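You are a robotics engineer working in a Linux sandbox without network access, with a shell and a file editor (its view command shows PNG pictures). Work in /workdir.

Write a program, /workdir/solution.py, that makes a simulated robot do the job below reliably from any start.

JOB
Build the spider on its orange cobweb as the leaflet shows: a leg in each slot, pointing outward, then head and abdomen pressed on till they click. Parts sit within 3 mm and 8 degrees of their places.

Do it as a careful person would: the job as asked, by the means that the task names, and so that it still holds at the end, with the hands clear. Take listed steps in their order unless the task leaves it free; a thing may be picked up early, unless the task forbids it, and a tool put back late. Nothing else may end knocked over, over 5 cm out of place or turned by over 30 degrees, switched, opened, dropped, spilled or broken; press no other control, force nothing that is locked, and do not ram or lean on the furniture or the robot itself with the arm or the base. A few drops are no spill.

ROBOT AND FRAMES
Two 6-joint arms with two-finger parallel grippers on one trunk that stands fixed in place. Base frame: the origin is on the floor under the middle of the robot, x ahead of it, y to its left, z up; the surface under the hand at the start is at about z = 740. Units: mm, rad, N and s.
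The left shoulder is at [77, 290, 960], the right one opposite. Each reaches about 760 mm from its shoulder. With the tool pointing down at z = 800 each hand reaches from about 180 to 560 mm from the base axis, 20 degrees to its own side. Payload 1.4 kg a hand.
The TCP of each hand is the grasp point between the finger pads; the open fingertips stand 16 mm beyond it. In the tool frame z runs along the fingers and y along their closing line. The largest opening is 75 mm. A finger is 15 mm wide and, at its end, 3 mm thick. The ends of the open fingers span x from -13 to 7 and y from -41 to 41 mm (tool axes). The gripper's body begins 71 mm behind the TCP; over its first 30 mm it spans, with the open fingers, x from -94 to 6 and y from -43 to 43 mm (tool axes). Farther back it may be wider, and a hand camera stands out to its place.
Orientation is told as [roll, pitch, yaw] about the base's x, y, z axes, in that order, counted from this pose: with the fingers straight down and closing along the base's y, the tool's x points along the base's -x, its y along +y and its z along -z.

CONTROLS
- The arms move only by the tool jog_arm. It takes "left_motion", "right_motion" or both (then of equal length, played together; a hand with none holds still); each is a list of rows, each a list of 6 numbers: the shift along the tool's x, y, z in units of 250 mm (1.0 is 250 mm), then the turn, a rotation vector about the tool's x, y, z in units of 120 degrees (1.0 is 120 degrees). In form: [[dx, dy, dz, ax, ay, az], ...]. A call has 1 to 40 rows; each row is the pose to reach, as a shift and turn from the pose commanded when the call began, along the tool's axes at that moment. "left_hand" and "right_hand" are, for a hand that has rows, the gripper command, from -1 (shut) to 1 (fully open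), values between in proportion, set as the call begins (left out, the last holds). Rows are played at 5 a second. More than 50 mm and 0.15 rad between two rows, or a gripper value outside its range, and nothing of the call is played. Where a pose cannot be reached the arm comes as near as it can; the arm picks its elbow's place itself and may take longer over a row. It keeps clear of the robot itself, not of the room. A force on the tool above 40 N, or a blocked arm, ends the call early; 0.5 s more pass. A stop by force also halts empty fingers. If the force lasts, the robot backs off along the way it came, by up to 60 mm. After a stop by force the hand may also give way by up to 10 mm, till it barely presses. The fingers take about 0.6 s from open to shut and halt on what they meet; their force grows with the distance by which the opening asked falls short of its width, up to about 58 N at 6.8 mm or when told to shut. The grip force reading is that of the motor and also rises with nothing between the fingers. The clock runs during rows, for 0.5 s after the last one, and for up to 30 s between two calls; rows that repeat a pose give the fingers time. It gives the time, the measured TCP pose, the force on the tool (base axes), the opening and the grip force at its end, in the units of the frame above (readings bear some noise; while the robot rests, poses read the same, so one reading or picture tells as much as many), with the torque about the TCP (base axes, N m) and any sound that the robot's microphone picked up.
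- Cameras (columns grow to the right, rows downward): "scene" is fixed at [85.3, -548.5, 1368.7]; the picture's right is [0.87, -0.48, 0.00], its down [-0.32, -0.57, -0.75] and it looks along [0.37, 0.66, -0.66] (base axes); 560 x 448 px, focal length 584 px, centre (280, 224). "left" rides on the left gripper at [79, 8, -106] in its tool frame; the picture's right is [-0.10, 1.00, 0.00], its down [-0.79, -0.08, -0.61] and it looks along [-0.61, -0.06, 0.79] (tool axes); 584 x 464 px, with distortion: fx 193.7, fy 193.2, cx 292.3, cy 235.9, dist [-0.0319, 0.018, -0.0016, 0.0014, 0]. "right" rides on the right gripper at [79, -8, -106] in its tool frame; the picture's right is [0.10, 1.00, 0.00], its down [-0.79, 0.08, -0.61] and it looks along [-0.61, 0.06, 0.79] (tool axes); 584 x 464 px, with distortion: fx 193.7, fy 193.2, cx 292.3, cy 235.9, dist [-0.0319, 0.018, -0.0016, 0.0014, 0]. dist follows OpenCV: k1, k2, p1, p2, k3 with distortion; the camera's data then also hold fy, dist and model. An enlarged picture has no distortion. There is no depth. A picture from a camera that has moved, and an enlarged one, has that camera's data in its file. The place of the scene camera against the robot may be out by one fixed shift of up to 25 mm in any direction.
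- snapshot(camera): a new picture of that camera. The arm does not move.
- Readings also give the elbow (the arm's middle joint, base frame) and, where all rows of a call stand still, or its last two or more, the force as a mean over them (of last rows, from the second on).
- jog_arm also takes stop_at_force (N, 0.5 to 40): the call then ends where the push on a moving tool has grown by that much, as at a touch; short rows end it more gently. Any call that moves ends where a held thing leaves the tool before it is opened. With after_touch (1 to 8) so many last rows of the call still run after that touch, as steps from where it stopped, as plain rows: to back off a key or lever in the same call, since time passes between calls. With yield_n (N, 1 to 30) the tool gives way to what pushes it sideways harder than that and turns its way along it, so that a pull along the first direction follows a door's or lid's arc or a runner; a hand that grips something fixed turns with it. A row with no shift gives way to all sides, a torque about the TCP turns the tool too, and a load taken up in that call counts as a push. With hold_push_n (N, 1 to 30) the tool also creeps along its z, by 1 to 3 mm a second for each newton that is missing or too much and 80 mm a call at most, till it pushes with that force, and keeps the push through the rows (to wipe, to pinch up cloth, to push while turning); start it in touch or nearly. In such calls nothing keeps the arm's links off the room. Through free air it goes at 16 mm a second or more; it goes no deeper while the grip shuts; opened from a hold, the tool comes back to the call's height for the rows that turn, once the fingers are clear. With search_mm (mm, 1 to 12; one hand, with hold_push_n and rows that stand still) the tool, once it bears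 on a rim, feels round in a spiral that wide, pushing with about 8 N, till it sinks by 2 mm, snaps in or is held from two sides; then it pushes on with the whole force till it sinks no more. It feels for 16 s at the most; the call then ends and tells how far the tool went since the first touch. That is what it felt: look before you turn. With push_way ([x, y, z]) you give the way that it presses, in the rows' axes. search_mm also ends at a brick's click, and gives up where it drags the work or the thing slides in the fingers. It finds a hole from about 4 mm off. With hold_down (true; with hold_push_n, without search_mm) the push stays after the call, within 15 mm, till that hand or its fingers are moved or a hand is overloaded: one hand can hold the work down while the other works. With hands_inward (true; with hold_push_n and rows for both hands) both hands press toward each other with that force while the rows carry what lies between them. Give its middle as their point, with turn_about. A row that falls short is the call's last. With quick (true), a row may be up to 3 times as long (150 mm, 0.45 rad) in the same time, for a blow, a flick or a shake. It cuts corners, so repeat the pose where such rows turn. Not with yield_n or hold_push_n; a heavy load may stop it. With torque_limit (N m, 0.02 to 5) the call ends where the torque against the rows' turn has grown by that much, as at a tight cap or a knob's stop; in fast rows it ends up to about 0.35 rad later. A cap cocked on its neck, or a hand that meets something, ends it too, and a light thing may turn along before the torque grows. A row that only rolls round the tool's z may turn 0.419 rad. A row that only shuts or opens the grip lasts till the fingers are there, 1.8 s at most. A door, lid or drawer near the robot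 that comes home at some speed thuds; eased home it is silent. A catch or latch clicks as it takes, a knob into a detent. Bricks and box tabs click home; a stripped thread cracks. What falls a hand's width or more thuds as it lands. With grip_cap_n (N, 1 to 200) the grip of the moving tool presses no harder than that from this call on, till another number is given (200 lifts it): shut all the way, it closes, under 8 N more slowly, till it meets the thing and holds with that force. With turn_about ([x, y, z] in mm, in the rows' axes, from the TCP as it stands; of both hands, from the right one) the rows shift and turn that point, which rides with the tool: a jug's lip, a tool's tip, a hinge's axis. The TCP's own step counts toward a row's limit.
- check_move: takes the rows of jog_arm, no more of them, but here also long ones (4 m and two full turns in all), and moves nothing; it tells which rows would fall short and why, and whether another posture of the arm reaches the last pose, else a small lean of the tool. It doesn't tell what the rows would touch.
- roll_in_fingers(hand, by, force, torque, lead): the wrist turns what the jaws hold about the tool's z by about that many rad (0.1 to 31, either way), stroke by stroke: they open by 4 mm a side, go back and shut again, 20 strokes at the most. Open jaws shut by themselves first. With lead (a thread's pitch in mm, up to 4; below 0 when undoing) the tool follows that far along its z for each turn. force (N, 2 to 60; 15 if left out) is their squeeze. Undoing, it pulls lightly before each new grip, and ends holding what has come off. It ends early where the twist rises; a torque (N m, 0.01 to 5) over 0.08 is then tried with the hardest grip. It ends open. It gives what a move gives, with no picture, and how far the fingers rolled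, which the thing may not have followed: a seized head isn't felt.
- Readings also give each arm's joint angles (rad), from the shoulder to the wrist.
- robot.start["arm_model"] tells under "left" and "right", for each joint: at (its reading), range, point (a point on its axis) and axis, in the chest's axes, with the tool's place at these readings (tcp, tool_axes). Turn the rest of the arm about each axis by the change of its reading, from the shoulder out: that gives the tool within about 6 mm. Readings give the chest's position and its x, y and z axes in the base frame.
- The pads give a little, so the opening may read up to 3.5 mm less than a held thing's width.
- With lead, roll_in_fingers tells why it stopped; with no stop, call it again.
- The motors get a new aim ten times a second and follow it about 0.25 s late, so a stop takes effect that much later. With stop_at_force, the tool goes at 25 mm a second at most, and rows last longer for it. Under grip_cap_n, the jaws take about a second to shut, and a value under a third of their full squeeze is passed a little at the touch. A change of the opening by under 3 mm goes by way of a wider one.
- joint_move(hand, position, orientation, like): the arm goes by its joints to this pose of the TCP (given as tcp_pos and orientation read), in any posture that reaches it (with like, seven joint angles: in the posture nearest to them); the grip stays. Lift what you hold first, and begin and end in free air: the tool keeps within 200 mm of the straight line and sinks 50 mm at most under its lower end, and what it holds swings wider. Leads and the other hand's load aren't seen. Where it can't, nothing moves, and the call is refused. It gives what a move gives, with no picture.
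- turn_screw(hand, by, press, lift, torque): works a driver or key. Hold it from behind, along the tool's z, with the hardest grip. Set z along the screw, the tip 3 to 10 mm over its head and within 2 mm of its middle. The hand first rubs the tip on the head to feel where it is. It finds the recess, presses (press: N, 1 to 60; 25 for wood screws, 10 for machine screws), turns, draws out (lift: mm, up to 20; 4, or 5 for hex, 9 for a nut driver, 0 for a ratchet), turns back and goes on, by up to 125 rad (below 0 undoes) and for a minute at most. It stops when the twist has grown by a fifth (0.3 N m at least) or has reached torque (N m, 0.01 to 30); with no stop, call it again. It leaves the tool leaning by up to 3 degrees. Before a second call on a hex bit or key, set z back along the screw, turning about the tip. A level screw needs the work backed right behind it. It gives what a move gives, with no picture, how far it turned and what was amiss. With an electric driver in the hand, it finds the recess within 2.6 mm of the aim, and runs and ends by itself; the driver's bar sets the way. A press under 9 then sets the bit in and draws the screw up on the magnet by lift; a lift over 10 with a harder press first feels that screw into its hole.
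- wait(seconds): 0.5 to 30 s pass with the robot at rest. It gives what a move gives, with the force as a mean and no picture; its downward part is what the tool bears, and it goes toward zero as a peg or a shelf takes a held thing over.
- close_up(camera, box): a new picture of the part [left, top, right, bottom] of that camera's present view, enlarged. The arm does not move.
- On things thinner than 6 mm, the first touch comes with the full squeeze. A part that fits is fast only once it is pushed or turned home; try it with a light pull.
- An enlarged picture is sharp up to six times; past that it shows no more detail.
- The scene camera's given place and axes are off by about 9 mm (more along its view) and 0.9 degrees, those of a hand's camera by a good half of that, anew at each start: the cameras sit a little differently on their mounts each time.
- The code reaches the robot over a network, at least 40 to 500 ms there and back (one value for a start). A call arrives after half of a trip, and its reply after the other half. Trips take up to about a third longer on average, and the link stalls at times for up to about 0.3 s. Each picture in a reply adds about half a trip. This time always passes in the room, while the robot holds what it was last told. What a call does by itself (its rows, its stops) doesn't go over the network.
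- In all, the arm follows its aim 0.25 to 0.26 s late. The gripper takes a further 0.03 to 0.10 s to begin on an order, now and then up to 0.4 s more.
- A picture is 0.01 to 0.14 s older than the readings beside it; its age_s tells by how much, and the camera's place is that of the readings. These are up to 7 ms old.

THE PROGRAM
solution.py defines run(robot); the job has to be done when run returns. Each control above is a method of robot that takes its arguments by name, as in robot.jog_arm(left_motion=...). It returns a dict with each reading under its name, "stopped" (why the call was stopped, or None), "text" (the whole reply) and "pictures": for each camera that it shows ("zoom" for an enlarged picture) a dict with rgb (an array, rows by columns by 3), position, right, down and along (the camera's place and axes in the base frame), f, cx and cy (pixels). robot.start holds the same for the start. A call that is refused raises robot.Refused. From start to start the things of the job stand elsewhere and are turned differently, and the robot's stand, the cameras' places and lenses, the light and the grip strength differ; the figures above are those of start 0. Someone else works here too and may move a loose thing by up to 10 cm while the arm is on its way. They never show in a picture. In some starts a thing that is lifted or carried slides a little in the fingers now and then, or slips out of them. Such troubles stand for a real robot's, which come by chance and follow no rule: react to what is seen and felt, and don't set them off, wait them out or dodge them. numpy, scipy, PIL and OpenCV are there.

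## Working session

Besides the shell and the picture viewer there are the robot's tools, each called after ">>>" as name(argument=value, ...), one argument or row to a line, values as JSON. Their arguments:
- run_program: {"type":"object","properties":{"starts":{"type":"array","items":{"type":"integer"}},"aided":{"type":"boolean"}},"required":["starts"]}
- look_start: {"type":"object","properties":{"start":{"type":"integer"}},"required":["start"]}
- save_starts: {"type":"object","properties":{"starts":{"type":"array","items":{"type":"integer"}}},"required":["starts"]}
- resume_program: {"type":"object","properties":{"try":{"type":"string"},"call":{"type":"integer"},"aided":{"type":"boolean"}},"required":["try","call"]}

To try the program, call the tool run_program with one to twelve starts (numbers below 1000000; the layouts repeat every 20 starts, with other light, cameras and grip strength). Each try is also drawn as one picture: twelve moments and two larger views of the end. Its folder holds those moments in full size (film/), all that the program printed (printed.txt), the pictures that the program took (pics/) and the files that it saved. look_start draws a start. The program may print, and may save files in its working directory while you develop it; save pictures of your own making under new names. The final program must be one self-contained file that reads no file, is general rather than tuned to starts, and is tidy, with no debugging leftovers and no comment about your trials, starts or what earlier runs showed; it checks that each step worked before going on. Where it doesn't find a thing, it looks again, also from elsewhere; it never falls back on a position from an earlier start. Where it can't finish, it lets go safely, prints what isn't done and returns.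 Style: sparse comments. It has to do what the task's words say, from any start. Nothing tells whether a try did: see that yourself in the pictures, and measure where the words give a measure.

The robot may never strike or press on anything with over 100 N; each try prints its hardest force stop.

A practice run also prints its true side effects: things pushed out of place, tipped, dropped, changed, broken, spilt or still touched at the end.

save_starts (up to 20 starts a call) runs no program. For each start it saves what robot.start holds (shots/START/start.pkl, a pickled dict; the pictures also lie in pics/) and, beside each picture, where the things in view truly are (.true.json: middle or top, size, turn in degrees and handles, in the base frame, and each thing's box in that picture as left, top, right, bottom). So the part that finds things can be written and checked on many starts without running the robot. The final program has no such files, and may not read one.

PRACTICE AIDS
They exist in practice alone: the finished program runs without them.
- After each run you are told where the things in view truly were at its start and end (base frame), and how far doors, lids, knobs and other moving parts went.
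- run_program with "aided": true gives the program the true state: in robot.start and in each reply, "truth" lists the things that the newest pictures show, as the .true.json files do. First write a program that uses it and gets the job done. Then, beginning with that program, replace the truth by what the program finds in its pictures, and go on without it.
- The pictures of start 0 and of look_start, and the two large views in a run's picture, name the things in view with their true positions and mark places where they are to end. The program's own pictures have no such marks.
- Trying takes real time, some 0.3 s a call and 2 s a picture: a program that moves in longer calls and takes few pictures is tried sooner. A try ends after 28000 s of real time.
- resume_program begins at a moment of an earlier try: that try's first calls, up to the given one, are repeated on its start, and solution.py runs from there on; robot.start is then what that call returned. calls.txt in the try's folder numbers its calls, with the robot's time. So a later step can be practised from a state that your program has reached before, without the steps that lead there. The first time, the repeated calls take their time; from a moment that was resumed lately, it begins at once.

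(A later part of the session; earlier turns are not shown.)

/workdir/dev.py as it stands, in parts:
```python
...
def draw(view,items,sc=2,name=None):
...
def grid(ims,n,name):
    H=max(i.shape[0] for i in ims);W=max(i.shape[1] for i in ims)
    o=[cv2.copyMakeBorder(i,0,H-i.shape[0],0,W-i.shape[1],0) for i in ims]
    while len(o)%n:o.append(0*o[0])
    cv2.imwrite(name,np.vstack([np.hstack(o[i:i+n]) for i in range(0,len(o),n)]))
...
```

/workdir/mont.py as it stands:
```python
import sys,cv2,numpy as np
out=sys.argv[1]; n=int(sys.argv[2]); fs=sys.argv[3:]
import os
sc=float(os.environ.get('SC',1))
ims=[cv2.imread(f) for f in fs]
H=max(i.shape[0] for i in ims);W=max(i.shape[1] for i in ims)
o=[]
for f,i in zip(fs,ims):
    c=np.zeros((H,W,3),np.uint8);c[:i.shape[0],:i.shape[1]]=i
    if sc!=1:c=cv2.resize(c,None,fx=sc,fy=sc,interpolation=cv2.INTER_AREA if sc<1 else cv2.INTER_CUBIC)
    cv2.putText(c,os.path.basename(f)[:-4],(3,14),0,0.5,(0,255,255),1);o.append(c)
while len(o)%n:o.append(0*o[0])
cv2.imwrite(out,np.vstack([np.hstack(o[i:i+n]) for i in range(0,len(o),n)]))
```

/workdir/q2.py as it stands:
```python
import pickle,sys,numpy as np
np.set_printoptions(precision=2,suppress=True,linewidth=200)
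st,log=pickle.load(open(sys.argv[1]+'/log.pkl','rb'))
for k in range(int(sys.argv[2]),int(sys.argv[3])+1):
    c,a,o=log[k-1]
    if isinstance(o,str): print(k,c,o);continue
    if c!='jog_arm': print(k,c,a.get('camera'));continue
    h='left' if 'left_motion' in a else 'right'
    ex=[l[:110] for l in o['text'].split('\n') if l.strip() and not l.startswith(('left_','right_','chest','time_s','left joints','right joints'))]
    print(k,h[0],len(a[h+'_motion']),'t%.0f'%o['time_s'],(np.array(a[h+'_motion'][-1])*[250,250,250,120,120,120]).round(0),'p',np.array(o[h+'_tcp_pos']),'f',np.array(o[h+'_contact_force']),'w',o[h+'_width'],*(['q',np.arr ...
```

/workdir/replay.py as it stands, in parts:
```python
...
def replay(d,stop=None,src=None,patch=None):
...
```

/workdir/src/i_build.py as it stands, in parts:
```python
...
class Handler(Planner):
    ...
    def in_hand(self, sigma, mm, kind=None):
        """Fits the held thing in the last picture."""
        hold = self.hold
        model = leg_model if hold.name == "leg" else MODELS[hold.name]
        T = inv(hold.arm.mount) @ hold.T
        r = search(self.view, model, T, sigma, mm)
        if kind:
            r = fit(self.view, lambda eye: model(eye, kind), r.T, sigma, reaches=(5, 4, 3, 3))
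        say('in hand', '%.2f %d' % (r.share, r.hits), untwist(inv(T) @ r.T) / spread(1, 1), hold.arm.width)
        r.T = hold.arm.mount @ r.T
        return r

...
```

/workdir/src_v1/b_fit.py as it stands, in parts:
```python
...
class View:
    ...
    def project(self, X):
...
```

>>> run_program(
  starts=[21,22,24,25,27,28,29,30,31,33,34,35],
)

```text
start 21: the program ran to its end; ended at 718 s after 447 calls; force stops 0; side effects: sp head is still touched; picture: runs/016_start21/film.png
truly, at the start (base frame, mm): cobweb stand middle [449.0, -23.0, 760.0], turned -85.0 degrees; spider leg middle [388.0, 154.0, 772.0], turned 90.0 degrees; spider leg middle [430.0, 154.0, 772.0], turned 90.0 degrees; spider leg middle [472.0, 154.0, 772.0], turned 90.0 degrees; spider leg middle [514.0, 154.0, 772.0], turned 90.0 degrees; spider leg middle [388.0, -190.0, 772.0], turned -90.0 degrees; spider leg middle [430.0, -190.0, 772.0], turned -90.0 degrees; spider leg middle [472.0, -190.0, 772.0], turned -90.0 degrees; spider leg middle [514.0, -190.0, 772.0], turned -90.0 degrees; spider head middle [603.0, 5.0, 753.0], turned 117.0 degrees; spider abdomen middle [282.0, -8.0, 761.0], turned 138.0 degrees; backbone middle [401.0, -338.0, 758.0], turned -70.0 degrees; ribcage middle [321.0, -358.0, 765.0], turned -98.0 degrees; leg bone middle [514.0, -331.0, 767.0], turned 180.0 degrees; leg bone middle [514.0, -369.0, 767.0], turned 180.0 degrees; grinning skull middle [402.0, -428.0, 773.0], turned -105.0 degrees
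truly, at the end (base frame, mm): cobweb stand middle [449.0, -23.0, 760.0], turned -85.0 degrees; spider leg middle [486.0, 18.0, 776.0], turned 48.0 degrees; spider leg middle [410.0, -62.0, 776.0], turned -135.0 degrees; spider leg middle [437.0, -77.0, 776.0], turned -103.0 degrees; spider leg middle [458.0, 32.0, 776.0], turned 81.0 degrees; spider leg middle [405.0, 9.0, 776.0], turned 144.0 degrees; spider leg middle [429.0, 28.0, 776.0], turned 112.0 degrees; spider leg middle [466.0, -75.0, 776.0], turned -72.0 degrees; spider leg middle [492.0, -58.0, 776.0], turned -40.0 degrees; spider head middle [257.0, -377.0, 947.0], turned 21.0 degrees; spider abdomen middle [282.0, -8.0, 761.0], turned 138.0 degrees; ribcage middle [321.0, -358.0, 765.0], turned -98.0 degrees; pelvis middle [316.0, -458.0, 753.0], turned -80.0 degrees; grinning skull middle [402.0, -428.0, 773.0], turned -105.0 degrees; backbone middle [401.0, -338.0, 758.0], turned -70.0 degrees; leg bone middle [514.0, -369.0, 767.0], turned 180.0 degrees
Trying again: the head would not go in
Trying again: the head would not go in
Trying again: the head would not go in
Trying again: the head would not go in
Trying again: the head would not go in
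['head', 'abdomen']
calls 447 pics 122 cpu 52

start 22: the program ran to its end; ended at 596 s after 278 calls; force stops 0; side effects: none; picture: runs/016_start22/film.png
truly, at the start (base frame, mm): cobweb stand middle [380.0, -22.0, 760.0], turned -92.0 degrees; spider leg middle [338.0, 154.0, 772.0], turned 90.0 degrees; spider leg middle [380.0, 154.0, 772.0], turned 90.0 degrees; spider leg middle [422.0, 154.0, 772.0], turned 90.0 degrees; spider leg middle [464.0, 154.0, 772.0], turned 90.0 degrees; spider leg middle [338.0, -190.0, 772.0], turned -90.0 degrees; spider leg middle [380.0, -190.0, 772.0], turned -90.0 degrees; spider leg middle [422.0, -190.0, 772.0], turned -90.0 degrees; spider leg middle [464.0, -190.0, 772.0], turned -90.0 degrees; spider head middle [217.0, -222.0, 753.0], turned 11.0 degrees; spider abdomen middle [552.0, -10.0, 761.0], turned 122.0 degrees; backbone middle [351.0, -338.0, 758.0], turned -70.0 degrees; ribcage middle [271.0, -358.0, 765.0], turned -98.0 degrees; leg bone middle [464.0, -331.0, 767.0], turned 180.0 degrees; leg bone middle [464.0, -369.0, 767.0], turned 180.0 degrees; grinning skull middle [352.0, -428.0, 773.0], turned -105.0 degrees
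truly, at the end (base frame, mm): cobweb stand middle [382.0, -20.0, 760.0], turned -92.0 degrees; spider leg middle [420.0, -59.0, 776.0], turned -46.0 degrees; spider leg middle [397.0, 33.0, 776.0], turned 74.0 degrees; spider leg middle [363.0, -72.0, 776.0], turned -110.0 degrees; spider leg middle [339.0, -54.0, 776.0], turned -142.0 degrees; spider leg middle [341.0, 17.0, 776.0], turned 138.0 degrees; spider leg middle [367.0, 33.0, 776.0], turned 106.0 degrees; spider leg middle [422.0, 17.0, 776.0], turned 43.0 degrees; spider leg middle [394.0, -74.0, 776.0], turned -77.0 degrees; spider head middle [382.0, -20.0, 785.0], turned -92.0 degrees; spider abdomen middle [449.0, -22.0, 777.0], turned -92.0 degrees; ribcage middle [271.0, -358.0, 765.0], turned -98.0 degrees; grinning skull middle [352.0, -428.0, 773.0], turned -105.0 degrees; pelvis middle [266.0, -458.0, 753.0], turned -80.0 degrees; backbone middle [351.0, -338.0, 758.0], turned -70.0 degrees; leg bone middle [464.0, -369.0, 767.0], turned 180.0 degrees
[]
calls 278 pics 83 cpu 46

start 24: the program ran to its end; ended at 554 s after 273 calls; force stops 0; side effects: none; picture: runs/016_start24/film.png
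truly, at the start (base frame, mm): cobweb stand middle [519.0, -22.0, 760.0], turned -86.0 degrees; spider leg middle [438.0, 154.0, 772.0], turned 90.0 degrees; spider leg middle [480.0, 154.0, 772.0], turned 90.0 degrees; spider leg middle [522.0, 154.0, 772.0], turned 90.0 degrees; spider leg middle [564.0, 154.0, 772.0], turned 90.0 degrees; spider leg middle [438.0, -190.0, 772.0], turned -90.0 degrees; spider leg middle [480.0, -190.0, 772.0], turned -90.0 degrees; spider leg middle [522.0, -190.0, 772.0], turned -90.0 degrees; spider leg middle [564.0, -190.0, 772.0], turned -90.0 degrees; spider head middle [373.0, 24.0, 753.0], turned -95.0 degrees; spider abdomen middle [352.0, -88.0, 761.0], turned -47.0 degrees; ribcage middle [371.0, -358.0, 765.0], turned -98.0 degrees; backbone middle [451.0, -338.0, 758.0], turned -70.0 degrees; leg bone middle [564.0, -331.0, 767.0], turned 180.0 degrees; grinning skull middle [452.0, -428.0, 773.0], turned -105.0 degrees; leg bone middle [564.0, -369.0, 767.0], turned 180.0 degrees
truly, at the end (base frame, mm): cobweb stand middle [460.0, -2.0, 760.0], turned -86.0 degrees; spider leg middle [420.0, -41.0, 776.0], turned -135.0 degrees; spider leg middle [496.0, 38.0, 776.0], turned 47.0 degrees; spider leg middle [446.0, -55.0, 776.0], turned -104.0 degrees; spider leg middle [470.0, 52.0, 776.0], turned 80.0 degrees; spider leg middle [415.0, 30.0, 776.0], turned 144.0 degrees; spider leg middle [439.0, 49.0, 776.0], turned 111.0 degrees; spider leg middle [477.0, -54.0, 776.0], turned -72.0 degrees; spider leg middle [501.0, -37.0, 776.0], turned -40.0 degrees; spider head middle [460.0, -2.0, 785.0], turned -87.0 degrees; spider abdomen middle [526.0, 2.0, 777.0], turned -86.0 degrees; ribcage middle [371.0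, -358.0, 765.0], turned -98.0 degrees; pelvis middle [366.0, -458.0, 753.0], turned -80.0 degrees; grinning skull middle [452.0, -428.0, 773.0], turned -105.0 degrees; backbone middle [451.0, -338.0, 758.0], turned -70.0 degrees; leg bone middle [564.0, -369.0, 767.0], turned 180.0 degrees
[]
calls 273 pics 84 cpu 45

start 25: the program ran to its end; ended at 793 s after 592 calls; force stops 0; side effects: sp belly is still touched; picture: runs/016_start25/film.png
truly, at the start (base frame, mm): cobweb stand middle [423.0, 80.0, 760.0], turned 87.0 degrees; spider leg middle [388.0, 254.0, 772.0], turned 90.0 degrees; spider leg middle [430.0, 254.0, 772.0], turned 90.0 degrees; spider leg middle [472.0, 254.0, 772.0], turned 90.0 degrees; spider leg middle [514.0, 254.0, 772.0], turned 90.0 degrees; spider leg middle [388.0, -90.0, 772.0], turned -90.0 degrees; spider leg middle [430.0, -90.0, 772.0], turned -90.0 degrees; spider leg middle [472.0, -90.0, 772.0], turned -90.0 degrees; spider leg middle [514.0, -90.0, 772.0], turned -90.0 degrees; spider head middle [293.0, 250.0, 753.0], turned -29.0 degrees; spider abdomen middle [301.0, -103.0, 761.0], turned -32.0 degrees; pelvis middle [316.0, -358.0, 753.0], turned -80.0 degrees; grinning skull middle [402.0, -328.0, 773.0], turned -105.0 degrees; ribcage middle [321.0, -258.0, 765.0], turned -98.0 degrees; graveyard plinth middle [451.0, -493.0, 771.0], turned -90.0 degrees; backbone middle [401.0, -238.0, 758.0], turned -70.0 degrees
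truly, at the end (base frame, mm): cobweb stand middle [331.0, 61.0, 760.0], turned 72.0 degrees; spider leg middle [335.0, 116.0, 776.0], turned 86.0 degrees; spider leg middle [363.0, 106.0, 776.0], turned 54.0 degrees; spider leg middle [382.0, 82.0, 776.0], turned 23.0 degrees; spider leg middle [332.0, 6.0, 776.0], turned -90.0 degrees; spider leg middle [283.0, 37.0, 776.0], turned -153.0 degrees; spider leg middle [303.0, 14.0, 776.0], turned -121.0 degrees; spider leg middle [360.0, 15.0, 776.0], turned -58.0 degrees; spider leg middle [305.0, 110.0, 776.0], turned 118.0 degrees; spider head middle [331.0, 61.0, 785.0], turned 73.0 degrees; spider abdomen middle [257.0, -387.0, 955.0], turned -89.0 degrees; pelvis middle [316.0, -358.0, 753.0], turned -80.0 degrees; ribcage middle [321.0, -258.0, 765.0], turned -98.0 degrees; grinning skull middle [402.0, -328.0, 773.0], turned -105.0 degrees; backbone middle [401.0, -238.0, 758.0], turned -70.0 degrees; graveyard plinth middle [451.0, -493.0, 771.0], turned -90.0 degrees
Trying again: the abdomen would not go in
Trying again: the abdomen would not go in
Trying again: the abdomen would not go in
Trying again: the abdomen would not go in
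Trying again: the abdomen would not go in
['abdomen']
calls 592 pics 137 cpu 64

start 27: the program ran to its end; ended at 465 s after 251 calls; force stops 0; side effects: none; picture: runs/016_start27/film.png
truly, at the start (base frame, mm): cobweb stand middle [525.0, -34.0, 760.0], turned 91.0 degrees; spider leg middle [438.0, 154.0, 772.0], turned 90.0 degrees; spider leg middle [480.0, 154.0, 772.0], turned 90.0 degrees; spider leg middle [522.0, 154.0, 772.0], turned 90.0 degrees; spider leg middle [564.0, 154.0, 772.0], turned 90.0 degrees; spider leg middle [438.0, -190.0, 772.0], turned -90.0 degrees; spider leg middle [480.0, -190.0, 772.0], turned -90.0 degrees; spider leg middle [522.0, -190.0, 772.0], turned -90.0 degrees; spider leg middle [564.0, -190.0, 772.0], turned -90.0 degrees; spider head middle [315.0, 35.0, 753.0], turned 124.0 degrees; spider abdomen middle [329.0, -79.0, 761.0], turned -38.0 degrees; pelvis middle [366.0, -458.0, 753.0], turned -80.0 degrees; ribcage middle [371.0, -358.0, 765.0], turned -98.0 degrees; grinning skull middle [452.0, -428.0, 773.0], turned -105.0 degrees; graveyard plinth middle [501.0, -593.0, 771.0], turned -90.0 degrees; arm bone middle [565.0, -445.0, 768.0], turned 180.0 degrees
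truly, at the end (base frame, mm): cobweb stand middle [457.0, -14.0, 760.0], turned 91.0 degrees; spider leg middle [473.0, 38.0, 776.0], turned 74.0 degrees; spider leg middle [498.0, 22.0, 776.0], turned 41.0 degrees; spider leg middle [444.0, -68.0, 776.0], turned -103.0 degrees; spider leg middle [418.0, -53.0, 776.0], turned -135.0 degrees; spider leg middle [500.0, -49.0, 776.0], turned -39.0 degrees; spider leg middle [442.0, 39.0, 776.0], turned 106.0 degrees; spider leg middle [417.0, 23.0, 776.0], turned 138.0 degrees; spider leg middle [474.0, -66.0, 776.0], turned -72.0 degrees; spider head middle [457.0, -14.0, 785.0], turned 91.0 degrees; spider abdomen middle [390.0, -16.0, 777.0], turned 92.0 degrees; ribcage middle [371.0, -358.0, 765.0], turned -98.0 degrees; pelvis middle [366.0, -458.0, 753.0], turned -80.0 degrees; grinning skull middle [452.0, -428.0, 773.0], turned -105.0 degrees; backbone middle [451.0, -338.0, 758.0], turned -70.0 degrees; leg bone middle [564.0, -369.0, 767.0], turned 180.0 degrees
[]
calls 251 pics 78 cpu 38

start 28: the program ran to its end; ended at 540 s after 256 calls; force stops 0; side effects: none; picture: runs/016_start28/film.png
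truly, at the start (base frame, mm): cobweb stand middle [550.0, 30.0, 760.0], turned 1.0 degrees; spider leg middle [438.0, 204.0, 772.0], turned 90.0 degrees; spider leg middle [480.0, 204.0, 772.0], turned 90.0 degrees; spider leg middle [522.0, 204.0, 772.0], turned 90.0 degrees; spider leg middle [564.0, 204.0, 772.0], turned 90.0 degrees; spider leg middle [438.0, -140.0, 772.0], turned -90.0 degrees; spider leg middle [480.0, -140.0, 772.0], turned -90.0 degrees; spider leg middle [522.0, -140.0, 772.0], turned -90.0 degrees; spider leg middle [564.0, -140.0, 772.0], turned -90.0 degrees; spider head middle [329.0, -214.0, 753.0], turned 174.0 degrees; spider abdomen middle [378.0, 30.0, 761.0], turned 116.0 degrees; ribcage middle [371.0, -308.0, 765.0], turned -98.0 degrees; backbone middle [451.0, -288.0, 758.0], turned -70.0 degrees; grinning skull middle [452.0, -378.0, 773.0], turned -105.0 degrees; pelvis middle [366.0, -408.0, 753.0], turned -80.0 degrees; leg bone middle [564.0, -319.0, 767.0], turned 180.0 degrees
truly, at the end (base frame, mm): cobweb stand middle [439.0, 31.0, 760.0], turned -74.0 degrees; spider leg middle [488.0, 5.0, 776.0], turned -28.0 degrees; spider leg middle [438.0, -24.0, 776.0], turned -92.0 degrees; spider leg middle [409.0, -15.0, 776.0], turned -124.0 degrees; spider leg middle [467.0, 79.0, 776.0], turned 60.0 degrees; spider leg middle [467.0, -16.0, 776.0], turned -60.0 degrees; spider leg middle [409.0, 77.0, 776.0], turned 124.0 degrees; spider leg middle [438.0, 86.0, 776.0], turned 92.0 degrees; spider leg middle [390.0, 54.0, 776.0], turned 155.0 degrees; spider head middle [439.0, 31.0, 785.0], turned -73.0 degrees; spider abdomen middle [504.0, 49.0, 777.0], turned -74.0 degrees; pelvis middle [366.0, -408.0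, 753.0], turned -80.0 degrees; ribcage middle [371.0, -308.0, 765.0], turned -98.0 degrees; grinning skull middle [452.0, -378.0, 773.0], turned -105.0 degrees; backbone middle [451.0, -288.0, 758.0], turned -70.0 degrees; graveyard plinth middle [501.0, -543.0, 771.0], turned -90.0 degrees
[]
calls 256 pics 80 cpu 50

start 29: the program ran to its end; ended at 547 s after 267 calls; force stops 0; side effects: none; picture: runs/016_start29/film.png
truly, at the start (base frame, mm): cobweb stand middle [490.0, -26.0, 760.0], turned -86.0 degrees; spider leg middle [438.0, 154.0, 772.0], turned 90.0 degrees; spider leg middle [480.0, 154.0, 772.0], turned 90.0 degrees; spider leg middle [522.0, 154.0, 772.0], turned 90.0 degrees; spider leg middle [564.0, 154.0, 772.0], turned 90.0 degrees; spider leg middle [438.0, -190.0, 772.0], turned -90.0 degrees; spider leg middle [480.0, -190.0, 772.0], turned -90.0 degrees; spider leg middle [522.0, -190.0, 772.0], turned -90.0 degrees; spider leg middle [564.0, -190.0, 772.0], turned -90.0 degrees; spider head middle [332.0, 80.0, 753.0], turned -114.0 degrees; spider abdomen middle [320.0, -13.0, 761.0], turned -134.0 degrees; pelvis middle [366.0, -458.0, 753.0], turned -80.0 degrees; ribcage middle [371.0, -358.0, 765.0], turned -98.0 degrees; grinning skull middle [452.0, -428.0, 773.0], turned -105.0 degrees; backbone middle [451.0, -338.0, 758.0], turned -70.0 degrees; graveyard plinth middle [501.0, -593.0, 771.0], turned -90.0 degrees
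truly, at the end (base frame, mm): cobweb stand middle [429.0, -8.0, 760.0], turned -86.0 degrees; spider leg middle [389.0, -46.0, 776.0], turned -136.0 degrees; spider leg middle [465.0, 32.0, 776.0], turned 48.0 degrees; spider leg middle [415.0, -62.0, 776.0], turned -104.0 degrees; spider leg middle [438.0, 45.0, 776.0], turned 80.0 degrees; spider leg middle [384.0, 24.0, 776.0], turned 144.0 degrees; spider leg middle [408.0, 43.0, 776.0], turned 111.0 degrees; spider leg middle [470.0, -44.0, 776.0], turned -40.0 degrees; spider leg middle [445.0, -61.0, 776.0], turned -72.0 degrees; spider head middle [429.0, -8.0, 785.0], turned -86.0 degrees; spider abdomen middle [495.0, -4.0, 777.0], turned -86.0 degrees; ribcage middle [371.0, -358.0, 765.0], turned -98.0 degrees; pelvis middle [366.0, -458.0, 753.0], turned -80.0 degrees; grinning skull middle [452.0, -428.0, 773.0], turned -105.0 degrees; backbone middle [451.0, -338.0, 758.0], turned -70.0 degrees; leg bone middle [564.0, -369.0, 767.0], turned 180.0 degrees
Trying again: lost sight of the abdomen
[]
calls 267 pics 82 cpu 52

start 30: the program ran to its end; ended at 512 s after 236 calls; force stops 0; side effects: none; picture: runs/016_start30/film.png
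truly, at the start (base frame, mm): cobweb stand middle [527.0, -19.0, 760.0], turned 13.0 degrees; spider leg middle [438.0, 154.0, 772.0], turned 90.0 degrees; spider leg middle [480.0, 154.0, 772.0], turned 90.0 degrees; spider leg middle [522.0, 154.0, 772.0], turned 90.0 degrees; spider leg middle [564.0, 154.0, 772.0], turned 90.0 degrees; spider leg middle [438.0, -190.0, 772.0], turned -90.0 degrees; spider leg middle [480.0, -190.0, 772.0], turned -90.0 degrees; spider leg middle [522.0, -190.0, 772.0], turned -90.0 degrees; spider leg middle [564.0, -190.0, 772.0], turned -90.0 degrees; spider head middle [350.0, -29.0, 753.0], turned -42.0 degrees; spider abdomen middle [348.0, -205.0, 761.0], turned 21.0 degrees; ribcage middle [371.0, -358.0, 765.0], turned -98.0 degrees; backbone middle [451.0, -338.0, 758.0], turned -70.0 degrees; grinning skull middle [452.0, -428.0, 773.0], turned -105.0 degrees; pelvis middle [366.0, -458.0, 753.0], turned -80.0 degrees; leg bone middle [564.0, -331.0, 767.0], turned 180.0 degrees
truly, at the end (base frame, mm): cobweb stand middle [487.0, 1.0, 760.0], turned 73.0 degrees; spider leg middle [438.0, -23.0, 776.0], turned -153.0 degrees; spider leg middle [518.0, 46.0, 776.0], turned 55.0 degrees; spider leg middle [458.0, -46.0, 776.0], turned -121.0 degrees; spider leg middle [367.0, 123.0, 761.0], turned 147.0 degrees; spider leg middle [516.0, -45.0, 776.0], turned -58.0 degrees; spider leg middle [537.0, 22.0, 776.0], turned 22.0 degrees; spider leg middle [490.0, 56.0, 776.0], turned 87.0 degrees; spider leg middle [487.0, -54.0, 776.0], turned -89.0 degrees; spider head middle [350.0, -29.0, 753.0], turned -42.0 degrees; spider abdomen middle [348.0, -205.0, 761.0], turned 21.0 degrees; ribcage middle [371.0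, -358.0, 765.0], turned -98.0 degrees; pelvis middle [366.0, -458.0, 753.0], turned -80.0 degrees; grinning skull middle [452.0, -428.0, 773.0], turned -105.0 degrees; backbone middle [451.0, -338.0, 758.0], turned -70.0 degrees; leg bone middle [564.0, -369.0, 767.0], turned 180.0 degrees
Trying again: the left arm was stopped: stopped in row 29 (left hand): the held thing left the tool; the commanded pose is now the measured one
Trying again: no leg is left in the racks
Trying again: no leg is left in the racks
Trying again: no leg is left in the racks
Trying again: no leg is left in the racks
['1 of the legs', 'head', 'abdomen']
calls 236 pics 66 cpu 34

start 31: the program ran to its end; ended at 602 s after 284 calls; force stops 0; side effects: none; picture: runs/016_start31/film.png
truly, at the start (base frame, mm): cobweb stand middle [490.0, 49.0, 760.0], turned -92.0 degrees; spider leg middle [438.0, 204.0, 772.0], turned 90.0 degrees; spider leg middle [480.0, 204.0, 772.0], turned 90.0 degrees; spider leg middle [522.0, 204.0, 772.0], turned 90.0 degrees; spider leg middle [564.0, 204.0, 772.0], turned 90.0 degrees; spider leg middle [438.0, -140.0, 772.0], turned -90.0 degrees; spider leg middle [480.0, -140.0, 772.0], turned -90.0 degrees; spider leg middle [522.0, -140.0, 772.0], turned -90.0 degrees; spider leg middle [564.0, -140.0, 772.0], turned -90.0 degrees; spider head middle [332.0, 225.0, 753.0], turned 127.0 degrees; spider abdomen middle [313.0, -113.0, 761.0], turned -118.0 degrees; ribcage middle [371.0, -308.0, 765.0], turned -98.0 degrees; backbone middle [451.0, -288.0, 758.0], turned -70.0 degrees; grinning skull middle [452.0, -378.0, 773.0], turned -105.0 degrees; leg bone middle [564.0, -281.0, 767.0], turned 180.0 degrees; pelvis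 middle [366.0, -408.0, 753.0], turned -80.0 degrees
truly, at the end (base frame, mm): cobweb stand middle [466.0, 21.0, 760.0], turned -78.0 degrees; spider leg middle [461.0, -34.0, 776.0], turned -95.0 degrees; spider leg middle [433.0, -23.0, 776.0], turned -127.0 degrees; spider leg middle [496.0, 66.0, 776.0], turned 57.0 degrees; spider leg middle [468.0, 76.0, 776.0], turned 88.0 degrees; spider leg middle [513.0, -8.0, 776.0], turned -31.0 degrees; spider leg middle [418.0, 46.0, 776.0], turned 152.0 degrees; spider leg middle [439.0, 68.0, 776.0], turned 120.0 degrees; spider leg middle [491.0, -29.0, 776.0], turned -63.0 degrees; spider head middle [466.0, 20.0, 785.0], turned -80.0 degrees; spider abdomen middle [532.0, 35.0, 777.0], turned -78.0 degrees; pelvis middle [366.0, -408.0, 753.0], turned -80.0 degrees; ribcage middle [371.0, -308.0, 765.0], turned -98.0 degrees; grinning skull middle [452.0, -378.0, 773.0], turned -105.0 degrees; backbone middle [451.0, -288.0, 758.0], turned -70.0 degrees; graveyard plinth middle [501.0, -543.0, 771.0], turned -90.0 degrees
Trying again: lost sight of the abdomen
[]
calls 284 pics 88 cpu 45

start 33: the program ran to its end; ended at 526 s after 248 calls; force stops 0; side effects: none; picture: runs/016_start33/film.png
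truly, at the start (base frame, mm): cobweb stand middle [481.0, -24.0, 760.0], turned -97.0 degrees; spider leg middle [438.0, 154.0, 772.0], turned 90.0 degrees; spider leg middle [480.0, 154.0, 772.0], turned 90.0 degrees; spider leg middle [522.0, 154.0, 772.0], turned 90.0 degrees; spider leg middle [564.0, 154.0, 772.0], turned 90.0 degrees; spider leg middle [438.0, -190.0, 772.0], turned -90.0 degrees; spider leg middle [480.0, -190.0, 772.0], turned -90.0 degrees; spider leg middle [522.0, -190.0, 772.0], turned -90.0 degrees; spider leg middle [564.0, -190.0, 772.0], turned -90.0 degrees; spider head middle [316.0, 47.0, 753.0], turned 72.0 degrees; spider abdomen middle [366.0, -187.0, 761.0], turned -110.0 degrees; ribcage middle [371.0, -358.0, 765.0], turned -98.0 degrees; backbone middle [451.0, -338.0, 758.0], turned -70.0 degrees; grinning skull middle [452.0, -428.0, 773.0], turned -105.0 degrees; leg bone middle [564.0, -331.0, 767.0], turned 180.0 degrees; pelvis middle [366.0, -458.0, 753.0], turned -80.0 degrees
truly, at the end (base frame, mm): cobweb stand middle [451.0, -4.0, 760.0], turned -97.0 degrees; spider leg middle [429.0, -54.0, 776.0], turned -115.0 degrees; spider leg middle [495.0, 29.0, 776.0], turned 37.0 degrees; spider leg middle [471.0, 47.0, 776.0], turned 70.0 degrees; spider leg middle [405.0, -34.0, 776.0], turned -147.0 degrees; spider leg middle [414.0, 36.0, 776.0], turned 133.0 degrees; spider leg middle [441.0, 49.0, 776.0], turned 101.0 degrees; spider leg middle [486.0, -47.0, 776.0], turned -51.0 degrees; spider leg middle [459.0, -58.0, 776.0], turned -83.0 degrees; spider head middle [451.0, -4.0, 785.0], turned -98.0 degrees; spider abdomen middle [518.0, -12.0, 777.0], turned -97.0 degrees; ribcage middle [371.0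, -358.0, 765.0], turned -98.0 degrees; pelvis middle [366.0, -458.0, 753.0], turned -80.0 degrees; grinning skull middle [452.0, -428.0, 773.0], turned -105.0 degrees; backbone middle [451.0, -338.0, 758.0], turned -70.0 degrees; leg bone middle [564.0, -369.0, 767.0], turned 180.0 degrees
[]
calls 248 pics 79 cpu 56

start 34: the program ran to its end; ended at 504 s after 305 calls; force stops 0; side effects: sp leg1 is still touched; picture: runs/016_start34/film.png
truly, at the start (base frame, mm): cobweb stand middle [501.0, 50.0, 760.0], turned -89.0 degrees; spider leg middle [438.0, 204.0, 772.0], turned 90.0 degrees; spider leg middle [480.0, 204.0, 772.0], turned 90.0 degrees; spider leg middle [522.0, 204.0, 772.0], turned 90.0 degrees; spider leg middle [564.0, 204.0, 772.0], turned 90.0 degrees; spider leg middle [438.0, -140.0, 772.0], turned -90.0 degrees; spider leg middle [480.0, -140.0, 772.0], turned -90.0 degrees; spider leg middle [522.0, -140.0, 772.0], turned -90.0 degrees; spider leg middle [564.0, -140.0, 772.0], turned -90.0 degrees; spider head middle [363.0, 136.0, 753.0], turned -90.0 degrees; spider abdomen middle [319.0, -60.0, 761.0], turned -101.0 degrees; pelvis middle [366.0, -408.0, 753.0], turned -80.0 degrees; ribcage middle [371.0, -308.0, 765.0], turned -98.0 degrees; grinning skull middle [452.0, -378.0, 773.0], turned -105.0 degrees; backbone middle [451.0, -288.0, 758.0], turned -70.0 degrees; graveyard plinth middle [501.0, -543.0, 771.0], turned -90.0 degrees
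truly, at the end (base frame, mm): cobweb stand middle [472.0, 24.0, 760.0], turned 32.0 degrees; spider leg middle [438.0, 204.0, 772.0], turned 90.0 degrees; spider leg middle [271.0, 388.0, 956.0], turned 1.0 degrees; spider leg middle [522.0, 204.0, 772.0], turned 90.0 degrees; spider leg middle [438.0, -19.0, 776.0], turned -128.0 degrees; spider leg middle [438.0, -140.0, 772.0], turned -90.0 degrees; spider leg middle [480.0, -140.0, 772.0], turned -90.0 degrees; spider leg middle [522.0, -140.0, 772.0], turned -90.0 degrees; spider leg middle [564.0, -140.0, 772.0], turned -90.0 degrees; spider head middle [363.0, 136.0, 753.0], turned -90.0 degrees; spider abdomen middle [319.0, -60.0, 761.0], turned -101.0 degrees; pelvis middle [366.0, -408.0, 753.0], turned -80.0 degrees; ribcage middle [371.0, -308.0, 765.0], turned -98.0 degrees; grinning skull middle [452.0, -378.0, 773.0], turned -105.0 degrees; backbone middle [451.0, -288.0, 758.0], turned -70.0 degrees; graveyard plinth middle [501.0, -543.0, 771.0], turned -90.0 degrees
Trying again: the left arm was stopped: stopped in row 9 (left hand): the held thing left the tool; the commanded pose is now the measured one
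Trying again: the leg would not go in
Trying again: the leg would not go in
Trying again: the leg would not go in
Trying again: the leg would not go in
['7 of the legs', 'head', 'abdomen']
calls 305 pics 72 cpu 49

start 35: the program ran to its end; ended at 633 s after 347 calls; force stops 0; side effects: none; picture: runs/016_start35/film.png
truly, at the start (base frame, mm): cobweb stand middle [476.0, -7.0, 760.0], turned -87.0 degrees; spider leg middle [438.0, 154.0, 772.0], turned 90.0 degrees; spider leg middle [480.0, 154.0, 772.0], turned 90.0 degrees; spider leg middle [522.0, 154.0, 772.0], turned 90.0 degrees; spider leg middle [564.0, 154.0, 772.0], turned 90.0 degrees; spider leg middle [438.0, -190.0, 772.0], turned -90.0 degrees; spider leg middle [480.0, -190.0, 772.0], turned -90.0 degrees; spider leg middle [522.0, -190.0, 772.0], turned -90.0 degrees; spider leg middle [564.0, -190.0, 772.0], turned -90.0 degrees; spider head middle [291.0, 86.0, 753.0], turned 9.0 degrees; spider abdomen middle [318.0, -40.0, 761.0], turned 169.0 degrees; pelvis middle [366.0, -458.0, 753.0], turned -80.0 degrees; ribcage middle [371.0, -358.0, 765.0], turned -98.0 degrees; grinning skull middle [452.0, -428.0, 773.0], turned -105.0 degrees; backbone middle [451.0, -338.0, 758.0], turned -70.0 degrees; graveyard plinth middle [501.0, -593.0, 771.0], turned -90.0 degrees
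truly, at the end (base frame, mm): cobweb stand middle [462.0, -7.0, 760.0], turned -101.0 degrees; spider leg middle [414.0, -33.0, 776.0], turned -151.0 degrees; spider leg middle [435.0, -55.0, 776.0], turned -119.0 degrees; spider leg middle [508.0, 23.0, 776.0], turned 33.0 degrees; spider leg middle [485.0, 43.0, 776.0], turned 65.0 degrees; spider leg middle [428.0, 36.0, 776.0], turned 128.0 degrees; spider leg middle [455.0, 47.0, 776.0], turned 96.0 degrees; spider leg middle [493.0, -52.0, 776.0], turned -55.0 degrees; spider leg middle [465.0, -62.0, 776.0], turned -87.0 degrees; spider head middle [462.0, -7.0, 785.0], turned -100.0 degrees; spider abdomen middle [527.0, -20.0, 777.0], turned -101.0 degrees; ribcage middle [371.0, -358.0, 765.0], turned -98.0 degrees; pelvis middle [366.0, -458.0, 753.0], turned -80.0 degrees; grinning skull middle [452.0, -428.0, 773.0], turned -105.0 degrees; backbone middle [451.0, -338.0, 758.0], turned -70.0 degrees; leg bone middle [564.0, -369.0, 767.0], turned 180.0 degrees
Trying again: the leg would not go in
[]
calls 347 pics 99 cpu 40
```

```bash
cd /workdir; awk '/PART head/{p=1} p' runs/016_start21/said.txt | grep -v " web " | head -24 | cut -c1-120; echo; awk '/PART abdomen/{p=1} p' runs/016_start25/said.txt | grep -v " web "| head -24 | cut -c1-120; echo; grep -B12 -A3 -m1 TROUBLE runs/016_start34/said.txt | cut -c1-120;  echo; grep -B6 -A1 -m1 TROUBLE runs/016_start30/said.txt | cut -c1-120
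```

```text
#200 PART head right 0.74 20
#203 head 0.46 78 [ 0.41 -0.45  0.1   0.4  -0.17 -4.85]
#207 in hand 0.52 66 [-0.45  0.1  -1.39  0.6   0.07 -9.92] 45.4
#207 held [ -1.57  -0.22  -4.88  -0.34   0.45 -10.19] 45.4
#209 in hand 0.52 65 [ 0.42  0.26 -0.46  0.24 -0.74  0.  ] 45.4
#211 in hand 0.36 44 [-0.1  -0.07 -0.02  0.35 -0.32  0.18] 45.4
#213 in hand 0.32 39 [-0.25 -0.17  0.28  0.13 -0.12 -0.16] 45.4
#214 aimed (0, 0) [-0.36 -0.39 13.27  0.12  0.17 -0.08]
#215 DOWN [ 0.13  0.08  8.89  0.17  0.07 -0.07] [-1.2 -0.2  5.3] False
#217 in hand 0.28 35 [ 0.21  0.37 -0.08 -0.13  0.49  0.29] 45.4
#219 aimed (0, 0) [ 0.43 -0.29 11.86 -0.27 -0.19 -0.16]
#220 DOWN [-0.27 -0.23  7.84 -0.22 -0.17 -0.03] [0.9 2.1 6.8] False
#222 in hand 0.27 34 [-0.36 -0.08  0.28  0.15 -0.14  0.22] 45.4
#223 aimed (-1, 0) [-0.41 -0.45 12.87 -0.06 -0.17  0.07]
#224 DOWN [-1.07  0.67  7.92  0.19 -0.05  0.05] [0.2 1.5 4.7] False
#226 in hand 0.26 33 [-0.55 -0.22  0.44  0.19 -0.17  0.08] 45.4
#227 aimed (1, 0) [ 0.5   0.47 12.49  0.07 -0.2  -0.07]
#228 DOWN [ 0.18  0.29  7.77  0.3  -0.16  0.01] [4.6 3.8 5.1] False
#230 in hand 0.30 37 [-0.12  0.    0.17  0.06  0.04 -0.03] 45.4
#231 aimed (0, 0) [ 0.06 -0.33 12.86  0.11 -0.17  0.05]
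#232 DOWN [-0.73  0.08  7.83  0.26 -0.1   0.11] [3.1 1.7 6.4] False
#234 in hand 0.29 37 [-0.    0.19  0.07 -0.08  0.17  0.19] 45.4
#236 aimed (0, 1) [-0.22  1.54 13.77  0.09  0.01 -0.15]
#237 DOWN [-0.06  0.7   7.97  0.08  0.01 -0.04] [3.8 2.8 6.8] False

#264 PART abdomen right 1.00 0
#268 abdomen 0.81 145 [  1.18 -10.26  -4.44  -0.58  -0.14   1.1 ]
#272 in hand 0.85 116 [ 0.01 -0.46 -4.41 -0.68 -0.02  0.08] 48.1
#272 held [ 0.02 -0.36 -0.88 -0.11 -0.17 -0.02] 48.1
#274 in hand 0.82 112 [-0.19 -0.07  0.01 -0.12  0.31 -0.47] 48.1
#276 in hand 0.85 116 [-0.3   0.57 -0.42  0.28  0.41 -0.5 ] 48.1
#278 in hand 0.89 119 [-0.38  0.81 -0.59  0.43  0.51 -0.56] 48.1
#282 aimed (0, 0) [-0.29 -0.99 19.39  0.11 -0.06 -0.01]
#283 DOWN [-0.29 -0.99 19.39  0.11 -0.06 -0.01] [-0.4 -1.4  0.2] False
#285 in hand 0.89 120 [-0.38  0.8  -0.57  0.41  0.46 -0.48] 48.1
#287 aimed (0, 0) [-0.45 -0.77 19.07  0.12  0.01 -0.01]
#288 DOWN [-0.55 -0.79 19.07  0.12  0.01 -0.01] [ 0.  -1.2 -0.5] False
#290 in hand 0.89 120 [-0.39  0.83 -0.6   0.43  0.48 -0.46] 48.1
#291 aimed (-1, 0) [-0.63 -0.77 18.97  0.25  0.16 -0.01]
#292 DOWN [-0.47 -0.93 18.87  0.25  0.16 -0.01] [-0.4 -0.5  1.3] False
#294 in hand 0.88 119 [-0.39  0.84 -0.61  0.43  0.48 -0.47] 48.1
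#298 aimed (1, 0) [-0.75 -0.84 18.61  0.13  0.07  0.  ]
#299 DOWN [-0.75 -0.84 18.61  0.13  0.07  0.  ] [ 0.1 -1.2  0.3] False
#301 in hand 0.88 119 [-0.37  0.83 -0.6   0.43  0.44 -0.46] 48.1
#305 aimed (0, 0) [-0.77 -0.75 18.49  0.11  0.09 -0.  ]
#306 DOWN [-0.77 -0.75 18.49  0.11  0.09 -0.  ] [-0.4 -2.   0.3] False
#308 in hand 0.89 119 [-0.39  0.84 -0.61  0.43  0.46 -0.48] 48.1
#312 aimed (0, 1) [-0.82 -0.73 18.3   0.13  0.14  0.01]
#313 DOWN [-0.82 -0.73 18.3   0.13  0.14  0.01] [-0.9 -0.6 -0.4] False

#16 rack1 0.79 377 [-1.71 -2.61 -2.06 -0.02 -0.69  0.06]
#18 web 0.99 526 [-4.57 -3.    3.92  0.21  0.66  0.01]
#21 rack0 0.77 362 [-3.39  1.25 -0.32  0.21 -0.74 -0.24]
#23 web 0.99 544 [ 2.61 -1.18  2.28  0.18 -0.45 -0.24]
#23 web(498.4 49.1 0.0 y-89.5 t0.0) rack0(499.2 172.1 0.0 y89.6 t0.0) rack1(497.3 -110.9 0.0 y-90.4 t0.0) head(363.8 141
#23 CARRY web left (498.4 49.1 0.0 y-89.5 t0.0) (438.4 29.1 0.0 y0.5 t0.0) 0
#26 web 0.98 527 [ 0.34 -0.11  0.25 -0.21 -0.34  0.04]
#29 web 0.97 438 [ 0.18  0.15 -0.41 -0.19 -0.27  0.01]
#30 TROUBLE the left arm was stopped: stopped in row 9 (left hand): the held thing left the tool; the commanded pose is 
#34 CARRY web left (498.4 49.1 0.0 y-89.5 t0.0) (438.4 29.1 0.0 y0.5 t0.0) 0
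#37 web 0.87 469 [  4.81 -17.65   0.16   0.05  -0.18  -2.42]
#40 web 0.86 379 [ 2.26 -1.37 -0.37 -0.19 -0.08 -0.15]

#84 CHECK 0.64 [ 0.95 -0.05 -7.07 -1.14  0.47  0.26]
#84 LEG left -63.0 2 0.97 5
#88 rack0 0.87 404 [ 0.88 -5.24  0.16  0.17 -0.28  0.13]
#88 leg shows 31 1.0
#91 rack0 0.83 182 [ 0.6  -0.68 -0.78  0.37 -0.39 -0.08]
#91 held [ 0.89 -0.04 -1.53 -0.09 -0.23 -0.13] 6.9
#93 TROUBLE the left arm was stopped: stopped in row 29 (left hand): the held thing left the tool; the commanded pose is
#93 DROPPED leg
```

```bash
cd /workdir; python3 q2.py runs/016_start25 273 284 q | cut -c1-260; python3 q2.py runs/016_start30 91 95 | cut -c1-300; python3 q2.py runs/016_start34 28 33| cut -c1-300;  sed -n 16,50p runs/016_start34/said.txt | cut -c1-110; SC=0.6 python3 mont.py pics/a.png 3 $(python3 replay.py pic runs/016_start21 203 207 213) $(python3 replay.py pic runs/016_start25 278) runs/016_start30/film/11*.png runs/016_start34/film/11*.png
```

```text
273 r 21 t496 [-140.  128.  -71.    0.   -2. -104.] p [263.2  92.1 890.9] f [-0.8 -3.8  0.5] w 48.1 q [ 1.2   0.64  0.    1.34  1.12  1.59 -1.64]
274 close_up right
275 r 8 t499 [-1. -1. 58. -0. -0. -1.] p [264.9  95.6 833.4] f [-0.8 -0.9  2. ] w 48.1 q [ 1.2   0.72  0.    1.44  0.95  1.59 -1.65]
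276 close_up right
277 r 5 t501 [-1.  1. 23.  0.  0.  0.] p [263.2  95.3 814. ] f [-0.2  0.1  2.1] w 48.1 q [ 1.2   0.74  0.    1.48  0.88  1.59 -1.65] right hand out of reach, approached as far as the arm can: row 4 (row 4: the arm would meet the robot's body; 
278 close_up right
279 r 3 t502 [-1. -0.  4. -0.  0. -0.] p [263.2  95.2 814. ] f [ 0.  -0.5  0.7] w 48.1 q [ 1.2   0.74  0.    1.48  0.88  1.59 -1.65] right hand out of reach, approached as far as the arm can: row 2 (row 2: the arm would meet the robot's body; 
280 r 3 t503 [-1. -0.  7. -0.  0. -0.] p [263.2  95.2 813.9] f [-0.1 -0.1  0.9] w 48.1 q [ 1.2   0.74  0.    1.48  0.88  1.59 -1.65] right hand out of reach, approached as far as the arm can: row 1 (row 1: the arm would meet the robot's body; 
281 r 3 t504 [-1. -0.  7. -0.  0. -0.] p [263.2  95.1 813.9] f [ 0.4 -0.7  1.3] w 48.1 q [ 1.2   0.74  0.    1.48  0.88  1.59 -1.65] right hand out of reach, approached as far as the arm can: row 1 (row 1: the arm would meet the robot's body; 
282 r 3 t504 [-1. -0.  7. -0.  0. -0.] p [263.2  95.1 813.8] f [-0.1 -0.2  2.4] w 48.1 q [ 1.2   0.74  0.    1.48  0.88  1.59 -1.65] right hand out of reach, approached as far as the arm can: row 1 (row 1: the arm would meet the robot's body; 
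283 r 8 t505 [-0.  0. -0. -0.  0. -0.] p [263.2  95.1 813.8] f [-0.4 -1.4  0.2] w 48.1 q [ 1.2   0.74  0.    1.48  0.88  1.59 -1.65] right hand out of reach, approached as far as the arm can: row 1 (row 1: the arm would meet the robot's body; 
284 r 2 t506 [-1. -0.  2. -0.  0. -0.] p [263.2  95.  813.7] f [ 0.3 -0.7  1.5] w 48.1 q [ 1.2   0.74  0.    1.48  0.88  1.59 -1.65] right hand out of reach, approached as far as the arm can: row 2 (row 2: the arm would meet the robot's body; 
91 close_up left
92 l 6 t208 [ -2.  -2. -26.   0.   0.  -0.] p [568.2 115.9 818.1] f [-5.7  2.5 -0.6] w 6.9
93 l 40 t215 [ 156.   90.  -93.  -19.    6. -148.] p [475.3  26.5 885.2] f [ 1.6 -1.2  0.4] w 0.0 stopped in row 29 (left hand): the held thing left the tool; the commanded pose is now the measured one
94 l 2 t216 [-0.  0. -0.  0.  0.  0.] p [474.5  27.5 883.4] f [ 6.1 -5.   1.4] w 0.0
95 l 4 t218 [ 0. -0.  0.  0.  0.  0.] p [474.   27.4 883.4] f [ 7.9 -5.4  1.1] w 8.1
28 l 4 t74 [ 0. -0. -0. -0.  0. -0.] p [497.5  47.5 786.3] f [ 0.1 -1.1  1.9] w 32.7
29 close_up left
30 l 17 t77 [-54. -26.  -8.   0.   0. -90.] p [479.   37.7 794.8] f [ 7.2 -5.3  1.5] w 15.6 stopped in row 9 (left hand): the held thing left the tool; the commanded pose is now the measured one
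31 l 2 t78 [-0.  0. -0.  0.  0.  0.] p [479.   38.  794.8] f [ 7.  -5.3  1. ] w 15.6
32 l 4 t80 [ 0.  0.  0.  0. -0.  0.] p [479.1  38.  794.8] f [-0.4  0.3 -0.1] w 23.8
33 l 10 t82 [ -2.   0. -87.  -4.  -2.   0.] p [479.2  39.2 879.7] f [ 3.6 -3.9  0.6] w 23.8
#49 rack0 0.86 382 [ 4.01  1.3  -2.63  0.4  -0.86  0.16]
#49 leg shows 31 1.0
#52 rack0 0.85 190 [-0.1   0.35 -0.85  0.05 -0.64  0.03]
#52 held [-0.81  0.03 -3.32 -0.1  -0.1  -0.05] 7.1
#55 web 0.83 457 [ 1.36 -4.05  2.85 -0.87 -0.02 -0.16]
#55 in hand 1.00 40 [ 0.34 -0.22 -1.06 -0.25  1.58 -0.36] 7.1
#57 web 0.77 310 [-0.54 -0.12 -0.48 -0.51  0.34  0.05]
#57 in hand 0.95 42 [ 0.69 -0.24 -1.6  -0.2   1.56 -0.27] 7.1
#59 web 0.71 213 [ 0.42  1.18 -0.57 -0.32  0.31  0.18]
#59 in hand 0.75 30 [ 0.08  0.04 -0.41  0.2  -0.13 -0.46] 7.1
#60 aimed (0, 0) [-0.49 -0.11 15.39  0.1   0.51  0.19]
#61 DOWN [-1.24 -0.78 10.12 -0.13  0.56  0.12] [-3.5  2.2  5.4] False
#63 web 0.71 211 [ 0.2   0.44  0.49 -0.21  0.22  0.06]
#63 in hand 0.39 15 [-0.43 -0.12 -2.49  0.05 -0.25 -0.15] 7.1
#64 aimed (0, 0) [ 0.1  -0.68 14.53 -0.08 -0.04 -0.11]
#65 DOWN [ 0.85 -0.86 -1.28 -0.07 -0.32  0.  ] [-0.1  0.1  2. ] False
#69 web 0.74 275 [-0.1  -0.38  0.43 -0.2   0.07  0.06]
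#69 leg shows 31 1.0
#69 CHECK 0.42 [ 0.12 -1.22 -0.31  0.16  0.17  0.8 ]
#69 LEG left 21.0 1 0.80 20
#73 rack0 0.82 238 [ 2.06  2.65 -4.52  0.8  -0.97  0.  ]
#73 leg shows 31 1.0
#76 rack0 0.76 197 [-1.2   0.92 -1.31  0.2  -0.58 -0.34]
#76 held [-0.39 -0.3  -0.5  -0.3  -0.17 -0.31] 7.2
#80 web 0.73 407 [ 0.79 -3.98  3.15 -0.78  0.09 -0.15]
#80 in hand 0.32 12 [-0.    0.26 -0.09 -0.07 -1.74 -0.03] 7.2
#82 web 0.61 286 [ 0.02  0.13  0.6  -0.49  0.25  0.19]
#82 in hand 0.56 23 [ 1.08 -0.11  2.36  0.13 -4.53  0.97] 7.2
#84 web 0.62 196 [-1.3  -1.28  0.91 -0.38  0.4  -0.08]
#84 in hand 0.97 32 [ 0.24  0.4   3.23  0.59 -1.03 -0.1 ] 7.2
#85 aimed (0, 0) [ 0.55 -0.29 14.63  0.07 -0.19  0.09]
#86 DOWN [-1.46 -1.5   7.02 -0.37  0.6   0.15] [-0.5 -0.4  7.5] False
#88 web 0.64 195 [ 1.27  0.36  0.33 -0.31  0.27  0.32]
#88 in hand 0.70 23 [ 0.46  0.18  2.16  0.13 -0.74 -0.04] 7.2
#89 aimed (0, 0) [-0.11 -0.02 16.07 -0.05  0.16 -0.19]
```

View /workdir/pics/a.png

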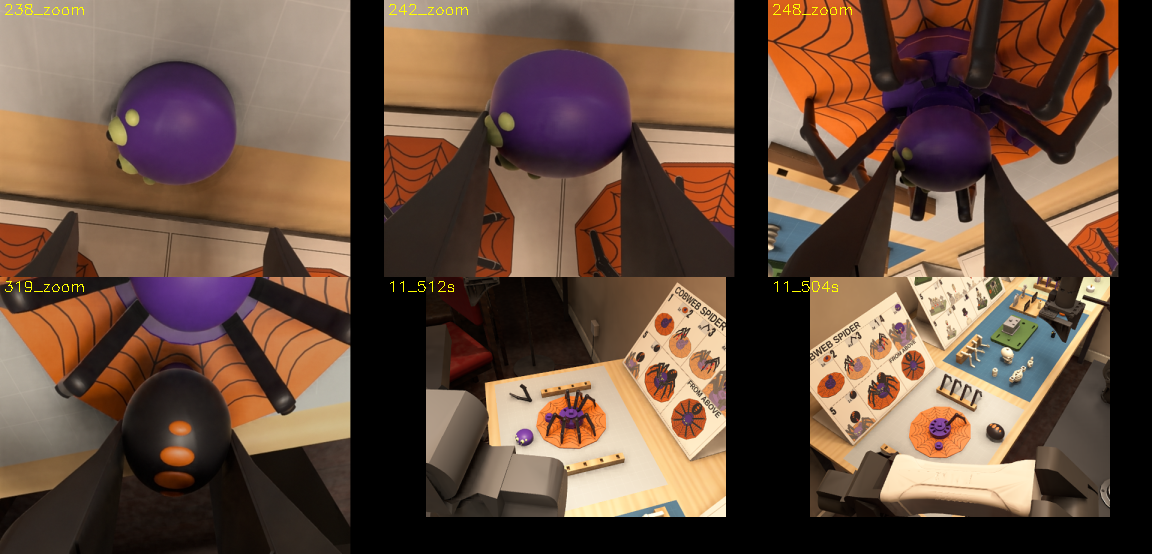

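```bash
cd /workdir; cat > q4.py <<'E'
"""q4.py RUN k1 k2..: overlays of in-hand fits at those say numbers"""
import sys,numpy as np,cv2
from replay import replay
from dev import draw,grid
d=sys.argv[1];ks=[int(k) for k in sys.argv[2:]];ims=[]
def patch(G):
    ih=G['Handler'].in_hand
    def f(self,sigma,mm,kind=None):
        T0=G['inv'](self.hold.arm.mount)@self.hold.T
        r=ih(self,sigma,mm,kind)
        if len(G['LOG']) in ks:
            m=G['leg_model'] if self.hold.name=='leg' else G['MODELS'][self.hold.name]
            T=G['inv'](self.hold.arm.mount)@r.T
            v=self.view;im=draw(v,[(m,T)],3)
            c=(v.project(G['apply'](T,(0,0,18)))*3).astype(int);h=int(v.f[0]/T[2,3]*3*(22 if self.hold.name=='leg' else 36))
            im=cv2.getRectSubPix(im,(2*h,2*h),(float(c[0]),float(c[1])));im=cv2.resize(im,(400,400),interpolation=cv2.INTER_AREA)
            im=np.uint8(255*(im/255)**0.7);cv2.putText(im,'%d %.2f'%(len(G['LOG']),r.share),(5,20),0,0.7,(0,255,255),2);ims.append(im)
        return r
    G['Handler'].in_hand=f
replay(d,stop=max(ks)+1,patch=patch)
grid(ims,3,'pics/a.png')
E
python3 q4.py runs/016_start34 55 57 59 80 82 84; grep -h "in hand\|LEG\|held\|DOWN" runs/016_start35/said.txt | grep -B32 -A12 -m1 -n "XXXX" ; grep -n TROUBLE runs/016_start35/said.txt
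```

```text
Trying again: the left arm was stopped: stopped in row 9 (left hand): the held thing left the tool; the commanded pose is now the measured one
calls 85 pics 31 cpu 27
156:#212 TROUBLE the leg would not go in
```

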